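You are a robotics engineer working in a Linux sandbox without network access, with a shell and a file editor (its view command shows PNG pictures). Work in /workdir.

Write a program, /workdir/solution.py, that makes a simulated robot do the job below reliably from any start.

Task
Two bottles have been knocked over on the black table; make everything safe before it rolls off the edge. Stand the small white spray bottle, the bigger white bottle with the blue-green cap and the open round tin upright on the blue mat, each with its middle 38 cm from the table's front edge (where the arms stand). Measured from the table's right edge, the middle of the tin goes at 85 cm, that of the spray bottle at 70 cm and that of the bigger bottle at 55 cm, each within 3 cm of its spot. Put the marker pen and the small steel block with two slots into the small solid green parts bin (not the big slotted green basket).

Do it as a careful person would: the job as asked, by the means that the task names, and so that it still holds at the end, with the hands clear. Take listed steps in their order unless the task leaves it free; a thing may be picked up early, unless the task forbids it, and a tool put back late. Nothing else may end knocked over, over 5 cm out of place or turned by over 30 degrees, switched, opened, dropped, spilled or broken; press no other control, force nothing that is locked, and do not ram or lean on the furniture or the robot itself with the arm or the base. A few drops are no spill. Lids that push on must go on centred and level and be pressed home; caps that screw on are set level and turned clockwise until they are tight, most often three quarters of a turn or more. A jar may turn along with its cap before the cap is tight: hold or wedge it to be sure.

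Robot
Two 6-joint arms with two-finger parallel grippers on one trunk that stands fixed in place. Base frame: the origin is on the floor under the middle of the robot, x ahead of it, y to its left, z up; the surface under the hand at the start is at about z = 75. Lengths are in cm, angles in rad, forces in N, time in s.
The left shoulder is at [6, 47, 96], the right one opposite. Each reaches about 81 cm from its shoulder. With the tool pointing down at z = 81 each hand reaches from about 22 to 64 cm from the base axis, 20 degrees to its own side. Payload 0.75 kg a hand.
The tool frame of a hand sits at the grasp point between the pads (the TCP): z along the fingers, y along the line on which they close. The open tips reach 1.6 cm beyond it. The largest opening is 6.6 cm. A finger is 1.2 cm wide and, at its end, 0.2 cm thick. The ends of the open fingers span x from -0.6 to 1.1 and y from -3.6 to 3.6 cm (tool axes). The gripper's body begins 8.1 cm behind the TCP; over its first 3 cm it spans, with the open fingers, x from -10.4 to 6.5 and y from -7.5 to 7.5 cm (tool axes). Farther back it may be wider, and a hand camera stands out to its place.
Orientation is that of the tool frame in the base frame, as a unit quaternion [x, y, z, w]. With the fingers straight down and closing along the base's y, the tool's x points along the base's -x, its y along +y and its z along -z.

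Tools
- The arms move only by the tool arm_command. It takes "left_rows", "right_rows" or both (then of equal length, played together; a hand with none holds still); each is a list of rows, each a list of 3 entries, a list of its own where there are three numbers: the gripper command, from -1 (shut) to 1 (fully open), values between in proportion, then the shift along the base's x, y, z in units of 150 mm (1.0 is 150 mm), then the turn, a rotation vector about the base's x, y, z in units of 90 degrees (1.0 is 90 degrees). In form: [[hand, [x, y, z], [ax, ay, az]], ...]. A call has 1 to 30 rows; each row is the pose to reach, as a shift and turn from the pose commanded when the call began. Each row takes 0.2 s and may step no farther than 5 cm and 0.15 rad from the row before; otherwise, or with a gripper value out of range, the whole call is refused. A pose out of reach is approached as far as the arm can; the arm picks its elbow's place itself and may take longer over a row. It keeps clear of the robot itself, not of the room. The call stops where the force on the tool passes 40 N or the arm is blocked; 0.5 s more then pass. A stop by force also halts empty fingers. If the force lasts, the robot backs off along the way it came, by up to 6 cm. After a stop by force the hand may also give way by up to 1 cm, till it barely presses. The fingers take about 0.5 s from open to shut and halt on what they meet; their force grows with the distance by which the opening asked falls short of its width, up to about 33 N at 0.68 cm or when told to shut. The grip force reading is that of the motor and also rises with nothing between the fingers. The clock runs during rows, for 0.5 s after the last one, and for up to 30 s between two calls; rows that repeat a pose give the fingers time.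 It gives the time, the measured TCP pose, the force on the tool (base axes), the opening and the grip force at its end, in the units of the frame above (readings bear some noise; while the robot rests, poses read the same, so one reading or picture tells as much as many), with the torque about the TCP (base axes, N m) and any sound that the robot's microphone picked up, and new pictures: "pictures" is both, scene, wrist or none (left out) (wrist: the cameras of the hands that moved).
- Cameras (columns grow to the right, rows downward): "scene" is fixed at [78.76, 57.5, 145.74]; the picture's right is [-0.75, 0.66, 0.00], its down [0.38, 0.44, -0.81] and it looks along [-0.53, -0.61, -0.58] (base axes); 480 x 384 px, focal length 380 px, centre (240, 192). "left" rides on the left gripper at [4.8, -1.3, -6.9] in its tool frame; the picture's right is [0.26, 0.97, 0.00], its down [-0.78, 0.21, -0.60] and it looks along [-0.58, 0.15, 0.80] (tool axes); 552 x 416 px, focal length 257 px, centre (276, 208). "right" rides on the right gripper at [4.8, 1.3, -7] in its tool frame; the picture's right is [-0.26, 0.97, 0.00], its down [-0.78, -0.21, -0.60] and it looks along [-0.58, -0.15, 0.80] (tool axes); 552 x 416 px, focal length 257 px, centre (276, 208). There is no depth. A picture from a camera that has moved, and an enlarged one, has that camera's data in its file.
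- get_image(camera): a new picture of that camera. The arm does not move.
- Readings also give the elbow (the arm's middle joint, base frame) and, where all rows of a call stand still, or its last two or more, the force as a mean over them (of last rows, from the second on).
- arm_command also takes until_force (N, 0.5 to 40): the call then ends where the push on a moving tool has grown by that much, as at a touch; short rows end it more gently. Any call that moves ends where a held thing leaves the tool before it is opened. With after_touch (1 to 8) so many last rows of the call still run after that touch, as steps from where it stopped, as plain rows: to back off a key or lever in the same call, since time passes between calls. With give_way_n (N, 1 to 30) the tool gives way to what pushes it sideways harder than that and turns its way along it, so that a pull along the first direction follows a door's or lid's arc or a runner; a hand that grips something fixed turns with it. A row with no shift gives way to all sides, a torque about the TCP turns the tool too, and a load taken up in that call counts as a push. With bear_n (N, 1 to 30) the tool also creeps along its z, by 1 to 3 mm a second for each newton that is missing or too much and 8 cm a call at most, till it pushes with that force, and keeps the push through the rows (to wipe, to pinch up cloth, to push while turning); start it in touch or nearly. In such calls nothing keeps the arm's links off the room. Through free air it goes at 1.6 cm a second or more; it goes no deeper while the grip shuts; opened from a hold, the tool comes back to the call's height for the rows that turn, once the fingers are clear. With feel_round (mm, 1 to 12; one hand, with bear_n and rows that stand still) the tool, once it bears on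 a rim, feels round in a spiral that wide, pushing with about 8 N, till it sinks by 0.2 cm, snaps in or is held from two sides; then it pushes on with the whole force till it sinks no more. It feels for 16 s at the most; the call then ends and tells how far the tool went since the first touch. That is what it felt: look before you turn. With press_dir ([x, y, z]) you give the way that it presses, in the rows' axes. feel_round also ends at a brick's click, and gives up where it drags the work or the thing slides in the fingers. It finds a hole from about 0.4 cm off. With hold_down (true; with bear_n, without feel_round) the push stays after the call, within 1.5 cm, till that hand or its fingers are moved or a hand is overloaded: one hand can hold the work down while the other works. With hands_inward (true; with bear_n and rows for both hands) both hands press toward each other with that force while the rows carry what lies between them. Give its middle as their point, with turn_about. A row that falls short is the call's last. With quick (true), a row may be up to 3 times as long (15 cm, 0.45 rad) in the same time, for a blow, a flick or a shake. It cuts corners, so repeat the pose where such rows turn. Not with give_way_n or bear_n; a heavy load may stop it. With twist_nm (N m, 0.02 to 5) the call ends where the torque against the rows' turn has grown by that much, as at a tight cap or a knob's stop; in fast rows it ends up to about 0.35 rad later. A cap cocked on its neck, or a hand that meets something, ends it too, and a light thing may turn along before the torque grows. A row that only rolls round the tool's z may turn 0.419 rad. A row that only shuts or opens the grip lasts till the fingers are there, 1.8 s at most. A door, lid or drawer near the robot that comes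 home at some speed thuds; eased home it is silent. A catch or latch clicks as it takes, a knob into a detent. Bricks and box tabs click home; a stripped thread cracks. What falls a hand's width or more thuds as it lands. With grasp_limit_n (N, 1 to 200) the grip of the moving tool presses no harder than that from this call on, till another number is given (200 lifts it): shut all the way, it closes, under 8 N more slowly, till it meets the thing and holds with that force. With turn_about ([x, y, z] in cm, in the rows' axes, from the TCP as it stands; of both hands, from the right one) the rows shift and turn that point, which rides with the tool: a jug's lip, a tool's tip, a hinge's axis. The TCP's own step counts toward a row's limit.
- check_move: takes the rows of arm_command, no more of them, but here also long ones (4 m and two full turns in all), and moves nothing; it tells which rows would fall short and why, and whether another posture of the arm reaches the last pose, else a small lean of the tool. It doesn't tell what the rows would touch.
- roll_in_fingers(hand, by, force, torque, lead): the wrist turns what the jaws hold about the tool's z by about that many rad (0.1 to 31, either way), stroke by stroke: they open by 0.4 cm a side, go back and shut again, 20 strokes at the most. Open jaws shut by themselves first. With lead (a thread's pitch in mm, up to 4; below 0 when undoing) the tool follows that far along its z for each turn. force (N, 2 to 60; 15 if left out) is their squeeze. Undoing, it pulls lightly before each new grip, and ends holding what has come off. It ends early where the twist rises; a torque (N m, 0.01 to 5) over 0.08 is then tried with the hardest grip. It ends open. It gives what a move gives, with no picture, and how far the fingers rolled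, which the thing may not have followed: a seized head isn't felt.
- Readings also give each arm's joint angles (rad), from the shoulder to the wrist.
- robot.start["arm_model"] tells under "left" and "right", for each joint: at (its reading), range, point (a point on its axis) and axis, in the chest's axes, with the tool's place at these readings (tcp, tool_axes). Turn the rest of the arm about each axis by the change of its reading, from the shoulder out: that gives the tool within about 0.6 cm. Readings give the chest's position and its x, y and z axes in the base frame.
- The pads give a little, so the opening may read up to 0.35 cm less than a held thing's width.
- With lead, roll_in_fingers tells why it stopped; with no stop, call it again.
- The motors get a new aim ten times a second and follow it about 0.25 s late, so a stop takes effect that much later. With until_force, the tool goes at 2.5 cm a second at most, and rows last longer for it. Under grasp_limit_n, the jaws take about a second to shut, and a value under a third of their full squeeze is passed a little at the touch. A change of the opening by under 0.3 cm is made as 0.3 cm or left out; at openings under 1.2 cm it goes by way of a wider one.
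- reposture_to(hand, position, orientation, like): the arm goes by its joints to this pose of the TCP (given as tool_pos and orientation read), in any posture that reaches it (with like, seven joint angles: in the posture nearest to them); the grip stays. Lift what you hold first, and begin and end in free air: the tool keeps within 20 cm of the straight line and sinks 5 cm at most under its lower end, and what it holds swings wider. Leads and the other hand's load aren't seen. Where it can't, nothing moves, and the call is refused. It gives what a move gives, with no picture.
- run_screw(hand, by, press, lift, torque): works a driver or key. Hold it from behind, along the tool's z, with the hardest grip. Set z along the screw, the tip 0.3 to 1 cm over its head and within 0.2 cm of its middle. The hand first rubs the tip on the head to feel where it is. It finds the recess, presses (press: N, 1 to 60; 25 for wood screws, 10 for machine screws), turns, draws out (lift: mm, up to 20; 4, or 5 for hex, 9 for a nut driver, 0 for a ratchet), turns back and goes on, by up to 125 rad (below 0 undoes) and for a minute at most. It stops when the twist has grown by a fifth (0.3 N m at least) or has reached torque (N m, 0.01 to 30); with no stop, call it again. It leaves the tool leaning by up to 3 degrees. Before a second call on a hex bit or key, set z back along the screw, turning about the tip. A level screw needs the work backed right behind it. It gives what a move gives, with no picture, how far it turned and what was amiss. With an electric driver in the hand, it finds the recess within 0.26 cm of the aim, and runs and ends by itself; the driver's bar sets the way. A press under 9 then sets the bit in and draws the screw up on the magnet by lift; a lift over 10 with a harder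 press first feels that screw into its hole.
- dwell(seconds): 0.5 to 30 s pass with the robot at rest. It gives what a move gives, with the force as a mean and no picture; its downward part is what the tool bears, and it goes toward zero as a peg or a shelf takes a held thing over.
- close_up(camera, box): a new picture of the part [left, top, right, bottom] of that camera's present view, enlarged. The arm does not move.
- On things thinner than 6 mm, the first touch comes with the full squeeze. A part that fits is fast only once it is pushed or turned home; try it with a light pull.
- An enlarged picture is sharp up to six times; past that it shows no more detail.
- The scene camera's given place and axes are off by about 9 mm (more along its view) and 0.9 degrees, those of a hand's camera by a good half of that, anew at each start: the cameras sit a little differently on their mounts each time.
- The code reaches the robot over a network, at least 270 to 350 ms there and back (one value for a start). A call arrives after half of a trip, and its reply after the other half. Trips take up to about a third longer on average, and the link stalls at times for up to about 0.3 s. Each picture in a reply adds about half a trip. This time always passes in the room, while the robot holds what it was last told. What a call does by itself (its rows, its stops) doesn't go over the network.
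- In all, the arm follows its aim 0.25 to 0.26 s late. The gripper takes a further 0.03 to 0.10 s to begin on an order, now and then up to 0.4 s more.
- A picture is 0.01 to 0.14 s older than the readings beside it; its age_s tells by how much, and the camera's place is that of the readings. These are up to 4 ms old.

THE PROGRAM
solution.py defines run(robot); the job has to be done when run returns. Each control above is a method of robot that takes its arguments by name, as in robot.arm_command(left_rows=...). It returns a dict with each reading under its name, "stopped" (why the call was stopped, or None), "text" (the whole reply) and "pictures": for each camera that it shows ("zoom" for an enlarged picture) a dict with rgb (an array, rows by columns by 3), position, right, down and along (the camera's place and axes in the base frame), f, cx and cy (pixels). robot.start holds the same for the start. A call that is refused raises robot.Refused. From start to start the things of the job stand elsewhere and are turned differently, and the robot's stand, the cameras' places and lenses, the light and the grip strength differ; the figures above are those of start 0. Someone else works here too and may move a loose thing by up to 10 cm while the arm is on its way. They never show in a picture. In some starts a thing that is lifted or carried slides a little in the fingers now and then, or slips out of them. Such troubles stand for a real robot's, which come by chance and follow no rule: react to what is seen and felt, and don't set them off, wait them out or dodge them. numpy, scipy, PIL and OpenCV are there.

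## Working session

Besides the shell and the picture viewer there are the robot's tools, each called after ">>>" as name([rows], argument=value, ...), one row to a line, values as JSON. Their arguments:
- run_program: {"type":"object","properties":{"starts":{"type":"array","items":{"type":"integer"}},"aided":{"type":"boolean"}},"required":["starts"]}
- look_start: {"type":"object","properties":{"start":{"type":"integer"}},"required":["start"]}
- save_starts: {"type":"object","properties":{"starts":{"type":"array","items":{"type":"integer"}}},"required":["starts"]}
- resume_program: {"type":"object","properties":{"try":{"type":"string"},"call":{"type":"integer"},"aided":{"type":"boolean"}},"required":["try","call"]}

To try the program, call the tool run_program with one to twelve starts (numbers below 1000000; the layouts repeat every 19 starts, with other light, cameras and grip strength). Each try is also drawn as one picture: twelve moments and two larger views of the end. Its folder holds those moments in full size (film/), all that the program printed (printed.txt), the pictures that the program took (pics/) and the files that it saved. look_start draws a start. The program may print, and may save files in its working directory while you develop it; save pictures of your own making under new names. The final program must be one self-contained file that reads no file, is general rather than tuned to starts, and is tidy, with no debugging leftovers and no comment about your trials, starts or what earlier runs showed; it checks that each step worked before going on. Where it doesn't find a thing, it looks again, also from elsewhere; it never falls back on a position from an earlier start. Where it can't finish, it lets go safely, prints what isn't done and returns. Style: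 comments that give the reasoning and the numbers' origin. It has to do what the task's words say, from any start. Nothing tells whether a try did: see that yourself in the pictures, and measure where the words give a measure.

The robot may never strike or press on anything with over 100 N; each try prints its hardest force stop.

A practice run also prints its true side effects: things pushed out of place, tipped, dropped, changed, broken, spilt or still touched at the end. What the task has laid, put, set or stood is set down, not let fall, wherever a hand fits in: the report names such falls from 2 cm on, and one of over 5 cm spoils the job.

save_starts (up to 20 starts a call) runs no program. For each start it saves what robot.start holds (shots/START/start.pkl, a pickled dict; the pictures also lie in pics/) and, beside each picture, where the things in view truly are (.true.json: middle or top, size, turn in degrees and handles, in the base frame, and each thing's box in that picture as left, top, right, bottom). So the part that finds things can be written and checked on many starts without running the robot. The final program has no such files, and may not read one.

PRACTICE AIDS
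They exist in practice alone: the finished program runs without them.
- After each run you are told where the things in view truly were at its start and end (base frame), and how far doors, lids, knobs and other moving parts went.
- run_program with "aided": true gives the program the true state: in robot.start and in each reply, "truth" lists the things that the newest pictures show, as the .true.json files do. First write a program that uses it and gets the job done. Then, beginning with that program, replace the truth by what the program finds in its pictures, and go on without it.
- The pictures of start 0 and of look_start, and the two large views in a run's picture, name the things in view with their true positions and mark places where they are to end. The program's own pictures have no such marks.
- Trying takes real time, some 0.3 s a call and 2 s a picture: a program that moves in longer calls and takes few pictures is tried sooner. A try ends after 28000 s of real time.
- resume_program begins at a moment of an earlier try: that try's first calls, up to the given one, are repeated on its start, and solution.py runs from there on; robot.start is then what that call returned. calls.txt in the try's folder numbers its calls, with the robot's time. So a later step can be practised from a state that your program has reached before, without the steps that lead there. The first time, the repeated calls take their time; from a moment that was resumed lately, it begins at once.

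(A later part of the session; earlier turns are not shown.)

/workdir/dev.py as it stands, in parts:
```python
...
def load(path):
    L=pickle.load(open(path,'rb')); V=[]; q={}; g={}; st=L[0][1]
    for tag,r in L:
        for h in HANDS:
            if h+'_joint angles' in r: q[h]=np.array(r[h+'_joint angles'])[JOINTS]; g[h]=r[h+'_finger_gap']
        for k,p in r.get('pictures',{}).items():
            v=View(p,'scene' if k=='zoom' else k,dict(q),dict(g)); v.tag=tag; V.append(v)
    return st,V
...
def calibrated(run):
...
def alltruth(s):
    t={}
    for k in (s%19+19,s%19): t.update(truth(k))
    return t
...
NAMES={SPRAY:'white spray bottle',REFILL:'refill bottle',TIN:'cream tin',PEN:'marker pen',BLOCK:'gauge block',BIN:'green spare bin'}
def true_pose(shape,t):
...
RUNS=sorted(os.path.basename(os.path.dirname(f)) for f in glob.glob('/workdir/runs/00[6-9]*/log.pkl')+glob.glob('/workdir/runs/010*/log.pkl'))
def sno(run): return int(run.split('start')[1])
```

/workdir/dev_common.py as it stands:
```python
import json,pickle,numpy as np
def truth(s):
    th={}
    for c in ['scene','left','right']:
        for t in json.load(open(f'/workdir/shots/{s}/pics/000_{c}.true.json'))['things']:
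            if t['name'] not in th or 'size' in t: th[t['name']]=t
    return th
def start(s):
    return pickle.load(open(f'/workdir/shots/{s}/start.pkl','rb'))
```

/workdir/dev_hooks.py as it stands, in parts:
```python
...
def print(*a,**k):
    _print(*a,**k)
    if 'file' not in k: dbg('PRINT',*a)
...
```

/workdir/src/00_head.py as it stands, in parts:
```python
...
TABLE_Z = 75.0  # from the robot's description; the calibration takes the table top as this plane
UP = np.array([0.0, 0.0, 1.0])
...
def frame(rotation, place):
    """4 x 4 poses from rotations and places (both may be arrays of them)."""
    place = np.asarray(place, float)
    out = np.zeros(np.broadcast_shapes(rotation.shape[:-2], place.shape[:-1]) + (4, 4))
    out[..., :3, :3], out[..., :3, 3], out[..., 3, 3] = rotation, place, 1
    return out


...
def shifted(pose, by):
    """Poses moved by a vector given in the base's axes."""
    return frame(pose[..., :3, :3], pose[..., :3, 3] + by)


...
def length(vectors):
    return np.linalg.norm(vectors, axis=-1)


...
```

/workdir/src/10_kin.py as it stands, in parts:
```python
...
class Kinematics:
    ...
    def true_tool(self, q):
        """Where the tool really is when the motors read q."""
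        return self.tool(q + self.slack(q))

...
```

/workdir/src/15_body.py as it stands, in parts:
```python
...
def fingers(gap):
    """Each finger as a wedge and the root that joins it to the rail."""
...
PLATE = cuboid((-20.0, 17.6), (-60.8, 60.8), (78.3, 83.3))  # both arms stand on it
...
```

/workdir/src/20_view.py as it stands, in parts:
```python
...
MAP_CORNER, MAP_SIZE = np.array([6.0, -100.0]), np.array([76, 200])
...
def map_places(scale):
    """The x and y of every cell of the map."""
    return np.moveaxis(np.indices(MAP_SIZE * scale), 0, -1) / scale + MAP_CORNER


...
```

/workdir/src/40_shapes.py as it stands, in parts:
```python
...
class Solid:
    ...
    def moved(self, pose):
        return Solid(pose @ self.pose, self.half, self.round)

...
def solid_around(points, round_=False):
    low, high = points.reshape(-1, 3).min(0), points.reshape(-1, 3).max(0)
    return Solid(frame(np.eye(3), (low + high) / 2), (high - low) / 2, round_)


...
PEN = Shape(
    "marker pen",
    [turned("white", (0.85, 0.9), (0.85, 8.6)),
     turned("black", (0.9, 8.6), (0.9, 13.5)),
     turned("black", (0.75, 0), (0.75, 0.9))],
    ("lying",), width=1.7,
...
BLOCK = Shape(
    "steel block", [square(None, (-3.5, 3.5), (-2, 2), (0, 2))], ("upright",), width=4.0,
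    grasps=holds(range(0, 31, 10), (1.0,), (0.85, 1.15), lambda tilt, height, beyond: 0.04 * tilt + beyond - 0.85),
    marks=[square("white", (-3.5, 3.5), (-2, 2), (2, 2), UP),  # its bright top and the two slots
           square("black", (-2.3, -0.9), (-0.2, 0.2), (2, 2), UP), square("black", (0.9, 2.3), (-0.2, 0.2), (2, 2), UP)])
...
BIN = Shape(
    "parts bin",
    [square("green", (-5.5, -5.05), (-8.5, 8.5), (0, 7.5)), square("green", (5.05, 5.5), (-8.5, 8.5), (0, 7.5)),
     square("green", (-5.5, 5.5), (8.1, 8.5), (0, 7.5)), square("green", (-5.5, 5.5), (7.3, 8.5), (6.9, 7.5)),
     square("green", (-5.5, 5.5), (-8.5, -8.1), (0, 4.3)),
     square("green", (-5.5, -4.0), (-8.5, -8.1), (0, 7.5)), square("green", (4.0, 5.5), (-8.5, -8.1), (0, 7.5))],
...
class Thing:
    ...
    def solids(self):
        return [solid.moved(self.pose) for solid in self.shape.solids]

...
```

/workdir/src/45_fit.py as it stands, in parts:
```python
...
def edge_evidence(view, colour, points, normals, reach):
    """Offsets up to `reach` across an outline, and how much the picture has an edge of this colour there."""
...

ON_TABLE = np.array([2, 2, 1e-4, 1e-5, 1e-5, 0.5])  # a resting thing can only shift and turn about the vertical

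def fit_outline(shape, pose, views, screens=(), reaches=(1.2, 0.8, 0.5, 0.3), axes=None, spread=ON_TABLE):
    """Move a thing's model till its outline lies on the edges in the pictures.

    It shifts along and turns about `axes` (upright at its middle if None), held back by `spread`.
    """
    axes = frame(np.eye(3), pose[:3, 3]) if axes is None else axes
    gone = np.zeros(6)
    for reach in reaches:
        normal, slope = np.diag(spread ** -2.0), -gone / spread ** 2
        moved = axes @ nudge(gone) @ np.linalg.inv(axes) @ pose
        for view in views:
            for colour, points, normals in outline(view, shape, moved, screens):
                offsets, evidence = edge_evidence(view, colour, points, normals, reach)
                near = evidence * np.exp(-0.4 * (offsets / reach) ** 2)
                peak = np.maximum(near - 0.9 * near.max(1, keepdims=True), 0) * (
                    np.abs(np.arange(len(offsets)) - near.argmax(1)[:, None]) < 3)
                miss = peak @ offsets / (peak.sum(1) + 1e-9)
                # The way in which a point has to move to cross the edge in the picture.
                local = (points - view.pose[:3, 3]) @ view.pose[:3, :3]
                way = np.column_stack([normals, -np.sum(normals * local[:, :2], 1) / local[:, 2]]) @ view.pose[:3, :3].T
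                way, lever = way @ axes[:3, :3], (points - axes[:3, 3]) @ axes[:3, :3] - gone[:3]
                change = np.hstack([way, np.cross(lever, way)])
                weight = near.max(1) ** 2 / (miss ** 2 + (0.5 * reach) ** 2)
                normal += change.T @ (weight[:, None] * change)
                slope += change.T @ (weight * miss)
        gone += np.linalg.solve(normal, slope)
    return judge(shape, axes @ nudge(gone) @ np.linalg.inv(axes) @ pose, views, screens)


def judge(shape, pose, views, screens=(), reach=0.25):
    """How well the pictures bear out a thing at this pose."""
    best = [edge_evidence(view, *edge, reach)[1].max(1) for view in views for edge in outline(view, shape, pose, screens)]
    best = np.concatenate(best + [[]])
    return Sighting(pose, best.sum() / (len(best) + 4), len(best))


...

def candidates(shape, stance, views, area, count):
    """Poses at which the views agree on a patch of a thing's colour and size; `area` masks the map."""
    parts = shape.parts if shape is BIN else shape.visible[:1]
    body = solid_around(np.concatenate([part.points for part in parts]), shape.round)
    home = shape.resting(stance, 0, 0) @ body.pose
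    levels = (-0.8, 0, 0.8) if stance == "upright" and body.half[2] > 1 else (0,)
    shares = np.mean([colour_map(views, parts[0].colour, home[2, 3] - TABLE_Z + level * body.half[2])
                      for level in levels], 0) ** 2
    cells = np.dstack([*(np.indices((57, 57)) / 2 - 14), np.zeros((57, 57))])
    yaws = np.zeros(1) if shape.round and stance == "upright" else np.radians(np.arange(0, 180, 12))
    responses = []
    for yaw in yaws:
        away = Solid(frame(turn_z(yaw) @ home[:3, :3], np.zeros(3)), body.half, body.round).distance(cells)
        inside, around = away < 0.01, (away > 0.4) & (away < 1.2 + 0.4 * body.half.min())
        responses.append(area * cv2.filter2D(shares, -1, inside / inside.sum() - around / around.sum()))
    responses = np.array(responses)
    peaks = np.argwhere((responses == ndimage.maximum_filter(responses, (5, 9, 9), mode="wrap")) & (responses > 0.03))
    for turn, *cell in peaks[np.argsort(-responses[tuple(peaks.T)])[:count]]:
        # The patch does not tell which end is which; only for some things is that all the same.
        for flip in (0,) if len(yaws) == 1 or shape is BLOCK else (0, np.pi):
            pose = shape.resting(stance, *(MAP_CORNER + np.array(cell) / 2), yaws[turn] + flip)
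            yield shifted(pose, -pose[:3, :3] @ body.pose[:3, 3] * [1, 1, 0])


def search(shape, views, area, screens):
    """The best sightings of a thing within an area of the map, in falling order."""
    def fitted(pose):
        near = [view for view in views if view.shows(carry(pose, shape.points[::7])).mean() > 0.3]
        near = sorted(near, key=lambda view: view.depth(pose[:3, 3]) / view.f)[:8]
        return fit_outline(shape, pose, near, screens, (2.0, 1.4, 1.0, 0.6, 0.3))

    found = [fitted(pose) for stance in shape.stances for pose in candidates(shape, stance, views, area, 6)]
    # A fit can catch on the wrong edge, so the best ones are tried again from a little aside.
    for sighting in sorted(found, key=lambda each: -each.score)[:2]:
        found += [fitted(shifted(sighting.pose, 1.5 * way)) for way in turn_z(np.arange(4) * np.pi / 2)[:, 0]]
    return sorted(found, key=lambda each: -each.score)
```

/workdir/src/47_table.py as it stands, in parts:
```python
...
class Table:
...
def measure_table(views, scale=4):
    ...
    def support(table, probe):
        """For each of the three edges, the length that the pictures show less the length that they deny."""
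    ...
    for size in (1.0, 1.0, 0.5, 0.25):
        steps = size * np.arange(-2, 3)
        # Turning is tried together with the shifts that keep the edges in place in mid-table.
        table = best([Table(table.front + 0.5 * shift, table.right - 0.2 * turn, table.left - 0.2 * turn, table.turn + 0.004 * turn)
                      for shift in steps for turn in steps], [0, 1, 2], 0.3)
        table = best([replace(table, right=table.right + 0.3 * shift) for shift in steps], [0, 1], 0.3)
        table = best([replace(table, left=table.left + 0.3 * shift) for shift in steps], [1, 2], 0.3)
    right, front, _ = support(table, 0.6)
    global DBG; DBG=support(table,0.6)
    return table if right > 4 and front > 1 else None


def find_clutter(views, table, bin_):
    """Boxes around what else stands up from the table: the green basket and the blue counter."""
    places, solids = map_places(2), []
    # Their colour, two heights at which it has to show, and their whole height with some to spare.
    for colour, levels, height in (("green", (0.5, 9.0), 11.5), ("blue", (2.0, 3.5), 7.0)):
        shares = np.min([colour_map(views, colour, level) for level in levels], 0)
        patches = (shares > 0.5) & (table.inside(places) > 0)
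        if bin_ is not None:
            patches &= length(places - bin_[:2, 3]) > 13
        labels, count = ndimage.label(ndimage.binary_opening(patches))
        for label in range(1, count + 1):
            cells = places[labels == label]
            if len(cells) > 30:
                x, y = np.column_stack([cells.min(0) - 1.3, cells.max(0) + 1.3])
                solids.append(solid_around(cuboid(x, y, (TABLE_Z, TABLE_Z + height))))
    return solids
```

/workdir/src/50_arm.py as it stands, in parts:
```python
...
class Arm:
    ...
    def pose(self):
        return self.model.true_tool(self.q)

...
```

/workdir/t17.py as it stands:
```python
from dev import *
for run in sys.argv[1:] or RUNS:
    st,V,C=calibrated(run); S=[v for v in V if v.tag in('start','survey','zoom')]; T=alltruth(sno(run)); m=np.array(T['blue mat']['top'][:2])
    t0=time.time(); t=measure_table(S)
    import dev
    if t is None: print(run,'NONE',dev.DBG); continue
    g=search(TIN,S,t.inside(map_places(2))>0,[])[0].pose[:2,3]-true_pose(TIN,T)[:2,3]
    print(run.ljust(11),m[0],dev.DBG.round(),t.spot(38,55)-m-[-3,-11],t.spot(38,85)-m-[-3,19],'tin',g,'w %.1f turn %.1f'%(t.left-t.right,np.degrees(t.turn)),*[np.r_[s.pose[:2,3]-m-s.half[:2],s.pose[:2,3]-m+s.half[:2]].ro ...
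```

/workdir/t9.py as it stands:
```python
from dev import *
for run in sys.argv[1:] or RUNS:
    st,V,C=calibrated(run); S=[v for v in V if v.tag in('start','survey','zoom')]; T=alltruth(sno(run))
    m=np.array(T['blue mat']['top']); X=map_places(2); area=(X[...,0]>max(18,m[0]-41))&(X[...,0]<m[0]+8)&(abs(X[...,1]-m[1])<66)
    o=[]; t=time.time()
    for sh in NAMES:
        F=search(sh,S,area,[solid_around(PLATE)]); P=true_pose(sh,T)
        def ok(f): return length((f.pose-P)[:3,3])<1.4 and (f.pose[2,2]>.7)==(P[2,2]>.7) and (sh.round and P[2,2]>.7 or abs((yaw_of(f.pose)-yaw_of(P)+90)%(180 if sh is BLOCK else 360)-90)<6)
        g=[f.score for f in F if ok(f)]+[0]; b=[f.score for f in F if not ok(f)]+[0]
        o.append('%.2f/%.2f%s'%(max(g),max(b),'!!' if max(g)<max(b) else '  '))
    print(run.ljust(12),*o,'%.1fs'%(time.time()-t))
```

```bash
cd /workdir; python - <<'E'
s=open('src/47_table.py').read()
s=s.replace("\n    global DBG; DBG=support(table,0.6)","")
s=s.replace('''    # Their colour, two heights at which it has to show, and their whole height with some to spare.
    for colour, levels, height in (("green", (0.5, 9.0), 11.5), ("blue", (2.0, 3.5), 7.0)):''','''    # Their colour, two heights at which a share of the views has to show it, and their height with some to spare.
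    for colour, levels, share, height in (("green", (0.5, 9.0), 0.5, 11.5), ("blue", (2.0, 3.5), 0.35, 7.0)):''')
s=s.replace("(shares > 0.5)","(shares > share)").replace("len(cells) > 30","len(cells) > 24")
open('src/47_table.py','w').write(s)
s=open('src/45_fit.py').read()
a=s.index("ON_TABLE ="); b=s.index("    gone = np.zeros(6)")
s=s[:a]+'''# How far a fit may shift (cm) and turn (rad) a thing: on the table, heaped in the bin, and between the fingers.
ON_TABLE = np.array([2, 2, 1e-4, 1e-5, 1e-5, 0.5])
IN_BIN = np.array([2, 2, 0.7, 0.2, 0.2, 0.5])
IN_HAND = np.array([1, 0.15, 1, 0.03, 0.2, 0.03])
NEAR, WIDE = (1.2, 0.8, 0.5, 0.3), (2.0, 1.4, 1.0, 0.6, 0.3)  # how far each round of a fit looks for edges


def fit_outline(shape, pose, views, screens, reaches=NEAR, spread=ON_TABLE, axes=None):
    """Move a thing's model till its outline lies on the edges in the pictures.

    It shifts along and turns about `axes` (upright at its middle if None), held back by `spread`.
    """
    if axes is None:
        axes = frame(np.eye(3), pose[:3, 3])
        if shape.round and pose[2, 2] > 0.7:
            spread = np.append(spread[:5], 1e-5)  # its turn about its own axis does not show
'''+s[b:]
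s=s.replace("def judge(shape, pose, views, screens=(), reach=0.25):","def judge(shape, pose, views, screens):").replace("edge_evidence(view, *edge, reach)[1]","edge_evidence(view, *edge, 0.25)[1]")
s=s.replace("def candidates(shape, stance, views, area, count):","def candidates(shape, stance, views, area, lift):")
s=s.replace("home[2, 3] - TABLE_Z + level","home[2, 3] - TABLE_Z + lift + level").replace("[:count]]:","[:6]]:")
s=s.replace("yield shifted(pose, -pose[:3, :3] @ body.pose[:3, 3] * [1, 1, 0])","yield shifted(pose, lift * UP - pose[:3, :3] @ body.pose[:3, 3] * [1, 1, 0])")
s=s.replace("def search(shape, views, area, screens):","def search(shape, views, area, screens, lift=0.0):")
s=s.replace('''    """The best sightings of a thing within an area of the map, in falling order."""''','''    """Sightings of a thing within an area of the map, the best first; with `lift`, it lies about that high."""''')
s=s.replace("screens, (2.0, 1.4, 1.0, 0.6, 0.3))","screens, WIDE, IN_BIN if lift else ON_TABLE)").replace("views, area, 6)]","views, area, lift)]")
open('src/45_fit.py','w').write(s)
E
cat > t19.py <<'E'
from dev import *
import collections
SH={s.name:s for s in NAMES}; out=collections.defaultdict(list)
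def flipped(P): return P@frame(np.diag([1.,-1,-1]),[0,0,-4.0])
for run in [r for r in RUNS if r>'009']:
    st,V,C=calibrated(run); L=[r for t,r in pickle.load(open(f'runs/{run}/log.pkl','rb')) for k in r.get('pictures',{})]
    for i,(v,r) in enumerate(zip(V,L)):
        if 'belief' not in r or r['belief']['tin'][0] is None: continue
        def scr(sh,skip=()): return [solid_around(PLATE)]+[s.moved(p) for n,(p,_) in r['belief'].items() if n!=sh.name and n not in skip for s in SH[n].solids]
        sh=SH[r['current']]; B=r['belief'][sh.name][0]
        if sh is PEN and v.tag=='pre': out['flip pre'].append('%.2f'%(fit_outline(sh,B,[v],scr(sh)).score-fit_outline(sh,flipped(B),[v],scr(sh)).score))
        if sh is PEN and v.tag=='above' and v.camera!='scene':
            tool=C.arms[v.camera].true_tool(v.joints[v.camera]); B=tool@np.linalg.inv(r['grasp']); a=([v,V[i+1]],scr(sh),NEAR,IN_HAND,tool)
            out['flip hand'].append('%.2f'%(fit_outline(sh,B,*a).score-fit_outline(sh,flipped(B),*a).score))
        bin_=r['belief']['parts bin'][0]
        if v.tag=='post' and sh in(PEN,BLOCK) and length((B-bin_)[:2,3])<5:
            X=np.dstack([map_places(2),np.zeros(MAP_SIZE*2)]); loc=np.abs((X-bin_[:3,3])@bin_[:3,:3]); area=(loc[...,0]<5)&(loc[...,1]<8)
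            F=search(sh,[v],area,scr(sh),.4 if sh is PEN else 1.6); e=[e for e in r['truth'] if e['name']==NAMES[sh]][0]
            out['in bin '+sh.name].append('%.2f/%d/%.1f'%(F[0].score,F[0].seen,length(F[0].pose[:3,3]-e['centre'])) if F else 'none')
            if sh is PEN:
                F=search(BLOCK,[v],area,scr(BLOCK,['marker pen']),1.6); out['no block'].append('%.2f'%F[0].score if F else 'none')
        if v.tag=='above' and sh in(PEN,BLOCK):
            tool=C.arms[V[i-(v.camera=='scene')].camera].true_tool(v.joints[V[i-(v.camera=='scene')].camera]); H=Thing(sh,tool@np.linalg.inv(r['grasp']))
            if length((H.pose-bin_)[:2,3])<5:
                f=fit_outline(BIN,bin_,[v],scr(BIN,[sh.name])+H.solids()); out['bin '+('scene' if v.camera=='scene' else 'wrist')].append('%.2f/%d/%.1f'%(f.score,f.seen,length((f.pose-bin_)[:3,3])))
    S=[v for v in V if v.tag=='zoom']; T=alltruth(sno(run))
    for sh in NAMES:
        P=true_pose(sh,T); scr=[solid_around(PLATE)]+[s.moved(true_pose(o,T)) for o in NAMES if o is not sh for s in o.solids]
        f=max((fit_outline(sh,P,[v],scr) for v in S),key=lambda f:f.seen); out['scene '+sh.name].append('%.2f/%d'%(f.score,f.seen))
for k in out: print(k,*out[k])
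E
python t19.py; python t9.py 007_start10 007_start5 010_start19 010_start20 010_start29 010_start32; grep -h -A3 "MOVE tin" runs/010_start19/dbg.txt | cut -c1-150 | head -5; grep -h "gap 0\.[0-9]* " runs/010_start*/dbg.txt | awk '{for(i=1;i<=NF;i++) if($i=="gap") print $(i+1)}' | sort | uniq -c
```

```text
flip pre -0.04 -0.01 0.15 0.09 0.18 0.11 0.19 0.22 -0.05 0.19 0.20 -0.03 0.13 -0.03 0.15 0.13 -0.04 -0.00 0.07 0.17
flip hand 0.18 0.17 0.09 0.31 0.13 0.25 0.04 0.13 0.21 0.28 -0.01 0.20 0.19 0.10 0.11 0.22 0.15 0.19
bin wrist 0.86/43/0.1 0.80/83/0.2 0.87/43/0.5 0.85/82/0.4 0.88/49/0.1 0.86/93/0.1 0.88/49/0.3 0.82/94/0.1 0.88/43/0.2 0.85/95/0.1 0.88/60/0.0 0.78/106/0.1 0.88/47/0.5 0.91/123/0.6 0.85/40/0.3 0.82/70/0.3 0.87/49/0.3 0.80/85/0.4 0.87/48/0.1 0.82/83/0.1 0.82/62/0.3 0.82/71/0.5 0.86/52/0.8 0.85/78/0.5
bin scene 0.75/187/0.5 0.75/193/0.5 0.83/229/0.6 0.83/216/0.6 0.76/199/0.3 0.76/195/0.3 0.78/198/0.3 0.79/191/0.3 0.83/211/0.2 0.82/209/0.3 0.76/187/0.6 0.74/191/0.5 0.85/209/1.0 0.85/211/1.0 0.80/206/0.4 0.79/204/0.4 0.71/226/0.2 0.71/245/0.2 0.83/225/0.4 0.81/230/0.5 0.73/150/0.7 0.77/169/0.8 0.83/232/0.8 0.84/236/0.7
in bin marker pen 0.83/55/4.0 0.86/57/0.6 0.82/65/0.4 0.80/64/0.3 0.86/59/0.4 0.81/66/0.2 0.80/52/0.7 0.79/51/0.4 0.84/54/0.4 0.81/44/0.4 0.83/52/0.8 0.82/55/0.7
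no block 0.51 0.46 0.49 0.48 0.50 0.55 0.55 0.51 0.46 0.50 0.50 0.52
in bin steel block 0.78/54/0.2 0.68/55/0.6 0.84/60/0.2 0.68/58/0.3 0.74/60/0.2 0.86/60/0.2 0.56/57/1.8 0.70/52/0.3 0.80/53/0.5 0.63/53/0.2 0.81/43/0.5 0.84/54/0.6
scene spray bottle 0.80/72 0.87/70 0.81/63 0.85/56 0.84/55 0.86/56 0.81/57 0.88/73 0.79/72 0.87/63 0.86/57 0.88/60
scene bigger bottle 0.80/80 0.87/75 0.78/78 0.88/77 0.62/74 0.77/72 0.88/92 0.88/76 0.88/79 0.86/83 0.78/78 0.79/77
scene tin 0.81/92 0.81/98 0.81/94 0.81/85 0.82/90 0.81/93 0.79/97 0.83/98 0.83/92 0.84/96 0.81/84 0.86/65
scene marker pen 0.68/51 0.67/58 0.80/68 0.70/64 0.72/59 0.78/65 0.52/32 0.74/65 0.66/47 0.76/61 0.66/34 0.69/54
scene steel block 0.88/53 0.81/51 0.85/29 0.79/54 0.83/53 0.84/57 0.88/54 0.84/55 0.86/53 0.87/47 0.88/54 0.90/52
scene parts bin 0.80/209 0.83/210 0.77/197 0.82/204 0.83/262 0.78/218 0.84/223 0.80/203 0.73/236 0.84/199 0.76/218 0.81/227
007_start10  0.86/0.69   0.87/0.45   0.85/0.48   0.68/0.58   0.85/0.51   0.75/0.68   9.0s
007_start5   0.89/0.39   0.83/0.32   0.84/0.55   0.82/0.57   0.62/0.55   0.81/0.72   10.1s
010_start19  0.91/0.53   0.85/0.34   0.83/0.46   0.68/0.66   0.83/0.48   0.79/0.72   10.2s
010_start20  0.88/0.42   0.88/0.32   0.86/0.57   0.75/0.61   0.84/0.54   0.77/0.74   9.8s
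010_start29  0.88/0.69   0.89/0.40   0.87/0.50   0.66/0.57   0.88/0.47   0.74/0.65   9.7s
010_start32  0.92/0.39   0.84/0.47   0.83/0.57   0.63/0.49   0.90/0.56   0.78/0.67   9.2s
 209.2 MOVE tin [33.2 27.  78.3] upright left cost 0.6 t0 open 2.5 stop None
 214.4     r 19 miss [-0.21  0.24  0.36] gap 6.6 F [10.1, -6.3, 6.7] lead [ -6 -17  -1  -4   6   6] --+-++
 218.3     l 15 miss [0.22 0.25 0.2 ] gap 6.6 F [1.4, -1.3, 6.1] lead [ 8  5 -4  5  0 10] ++++-+
 219.8     l 2 miss [0.11 0.1  0.11] gap 2.52 F [0.5, 0.7, 6.5] lead [ 3  3 -5  3  2  0] ++++-+
      4 0.0
     25 0.2
      1 0.23
      2 0.24
      9 0.25
      9 0.26
     11 0.27
     26 0.3
     11 0.31
     10 0.32
      2 0.33
```

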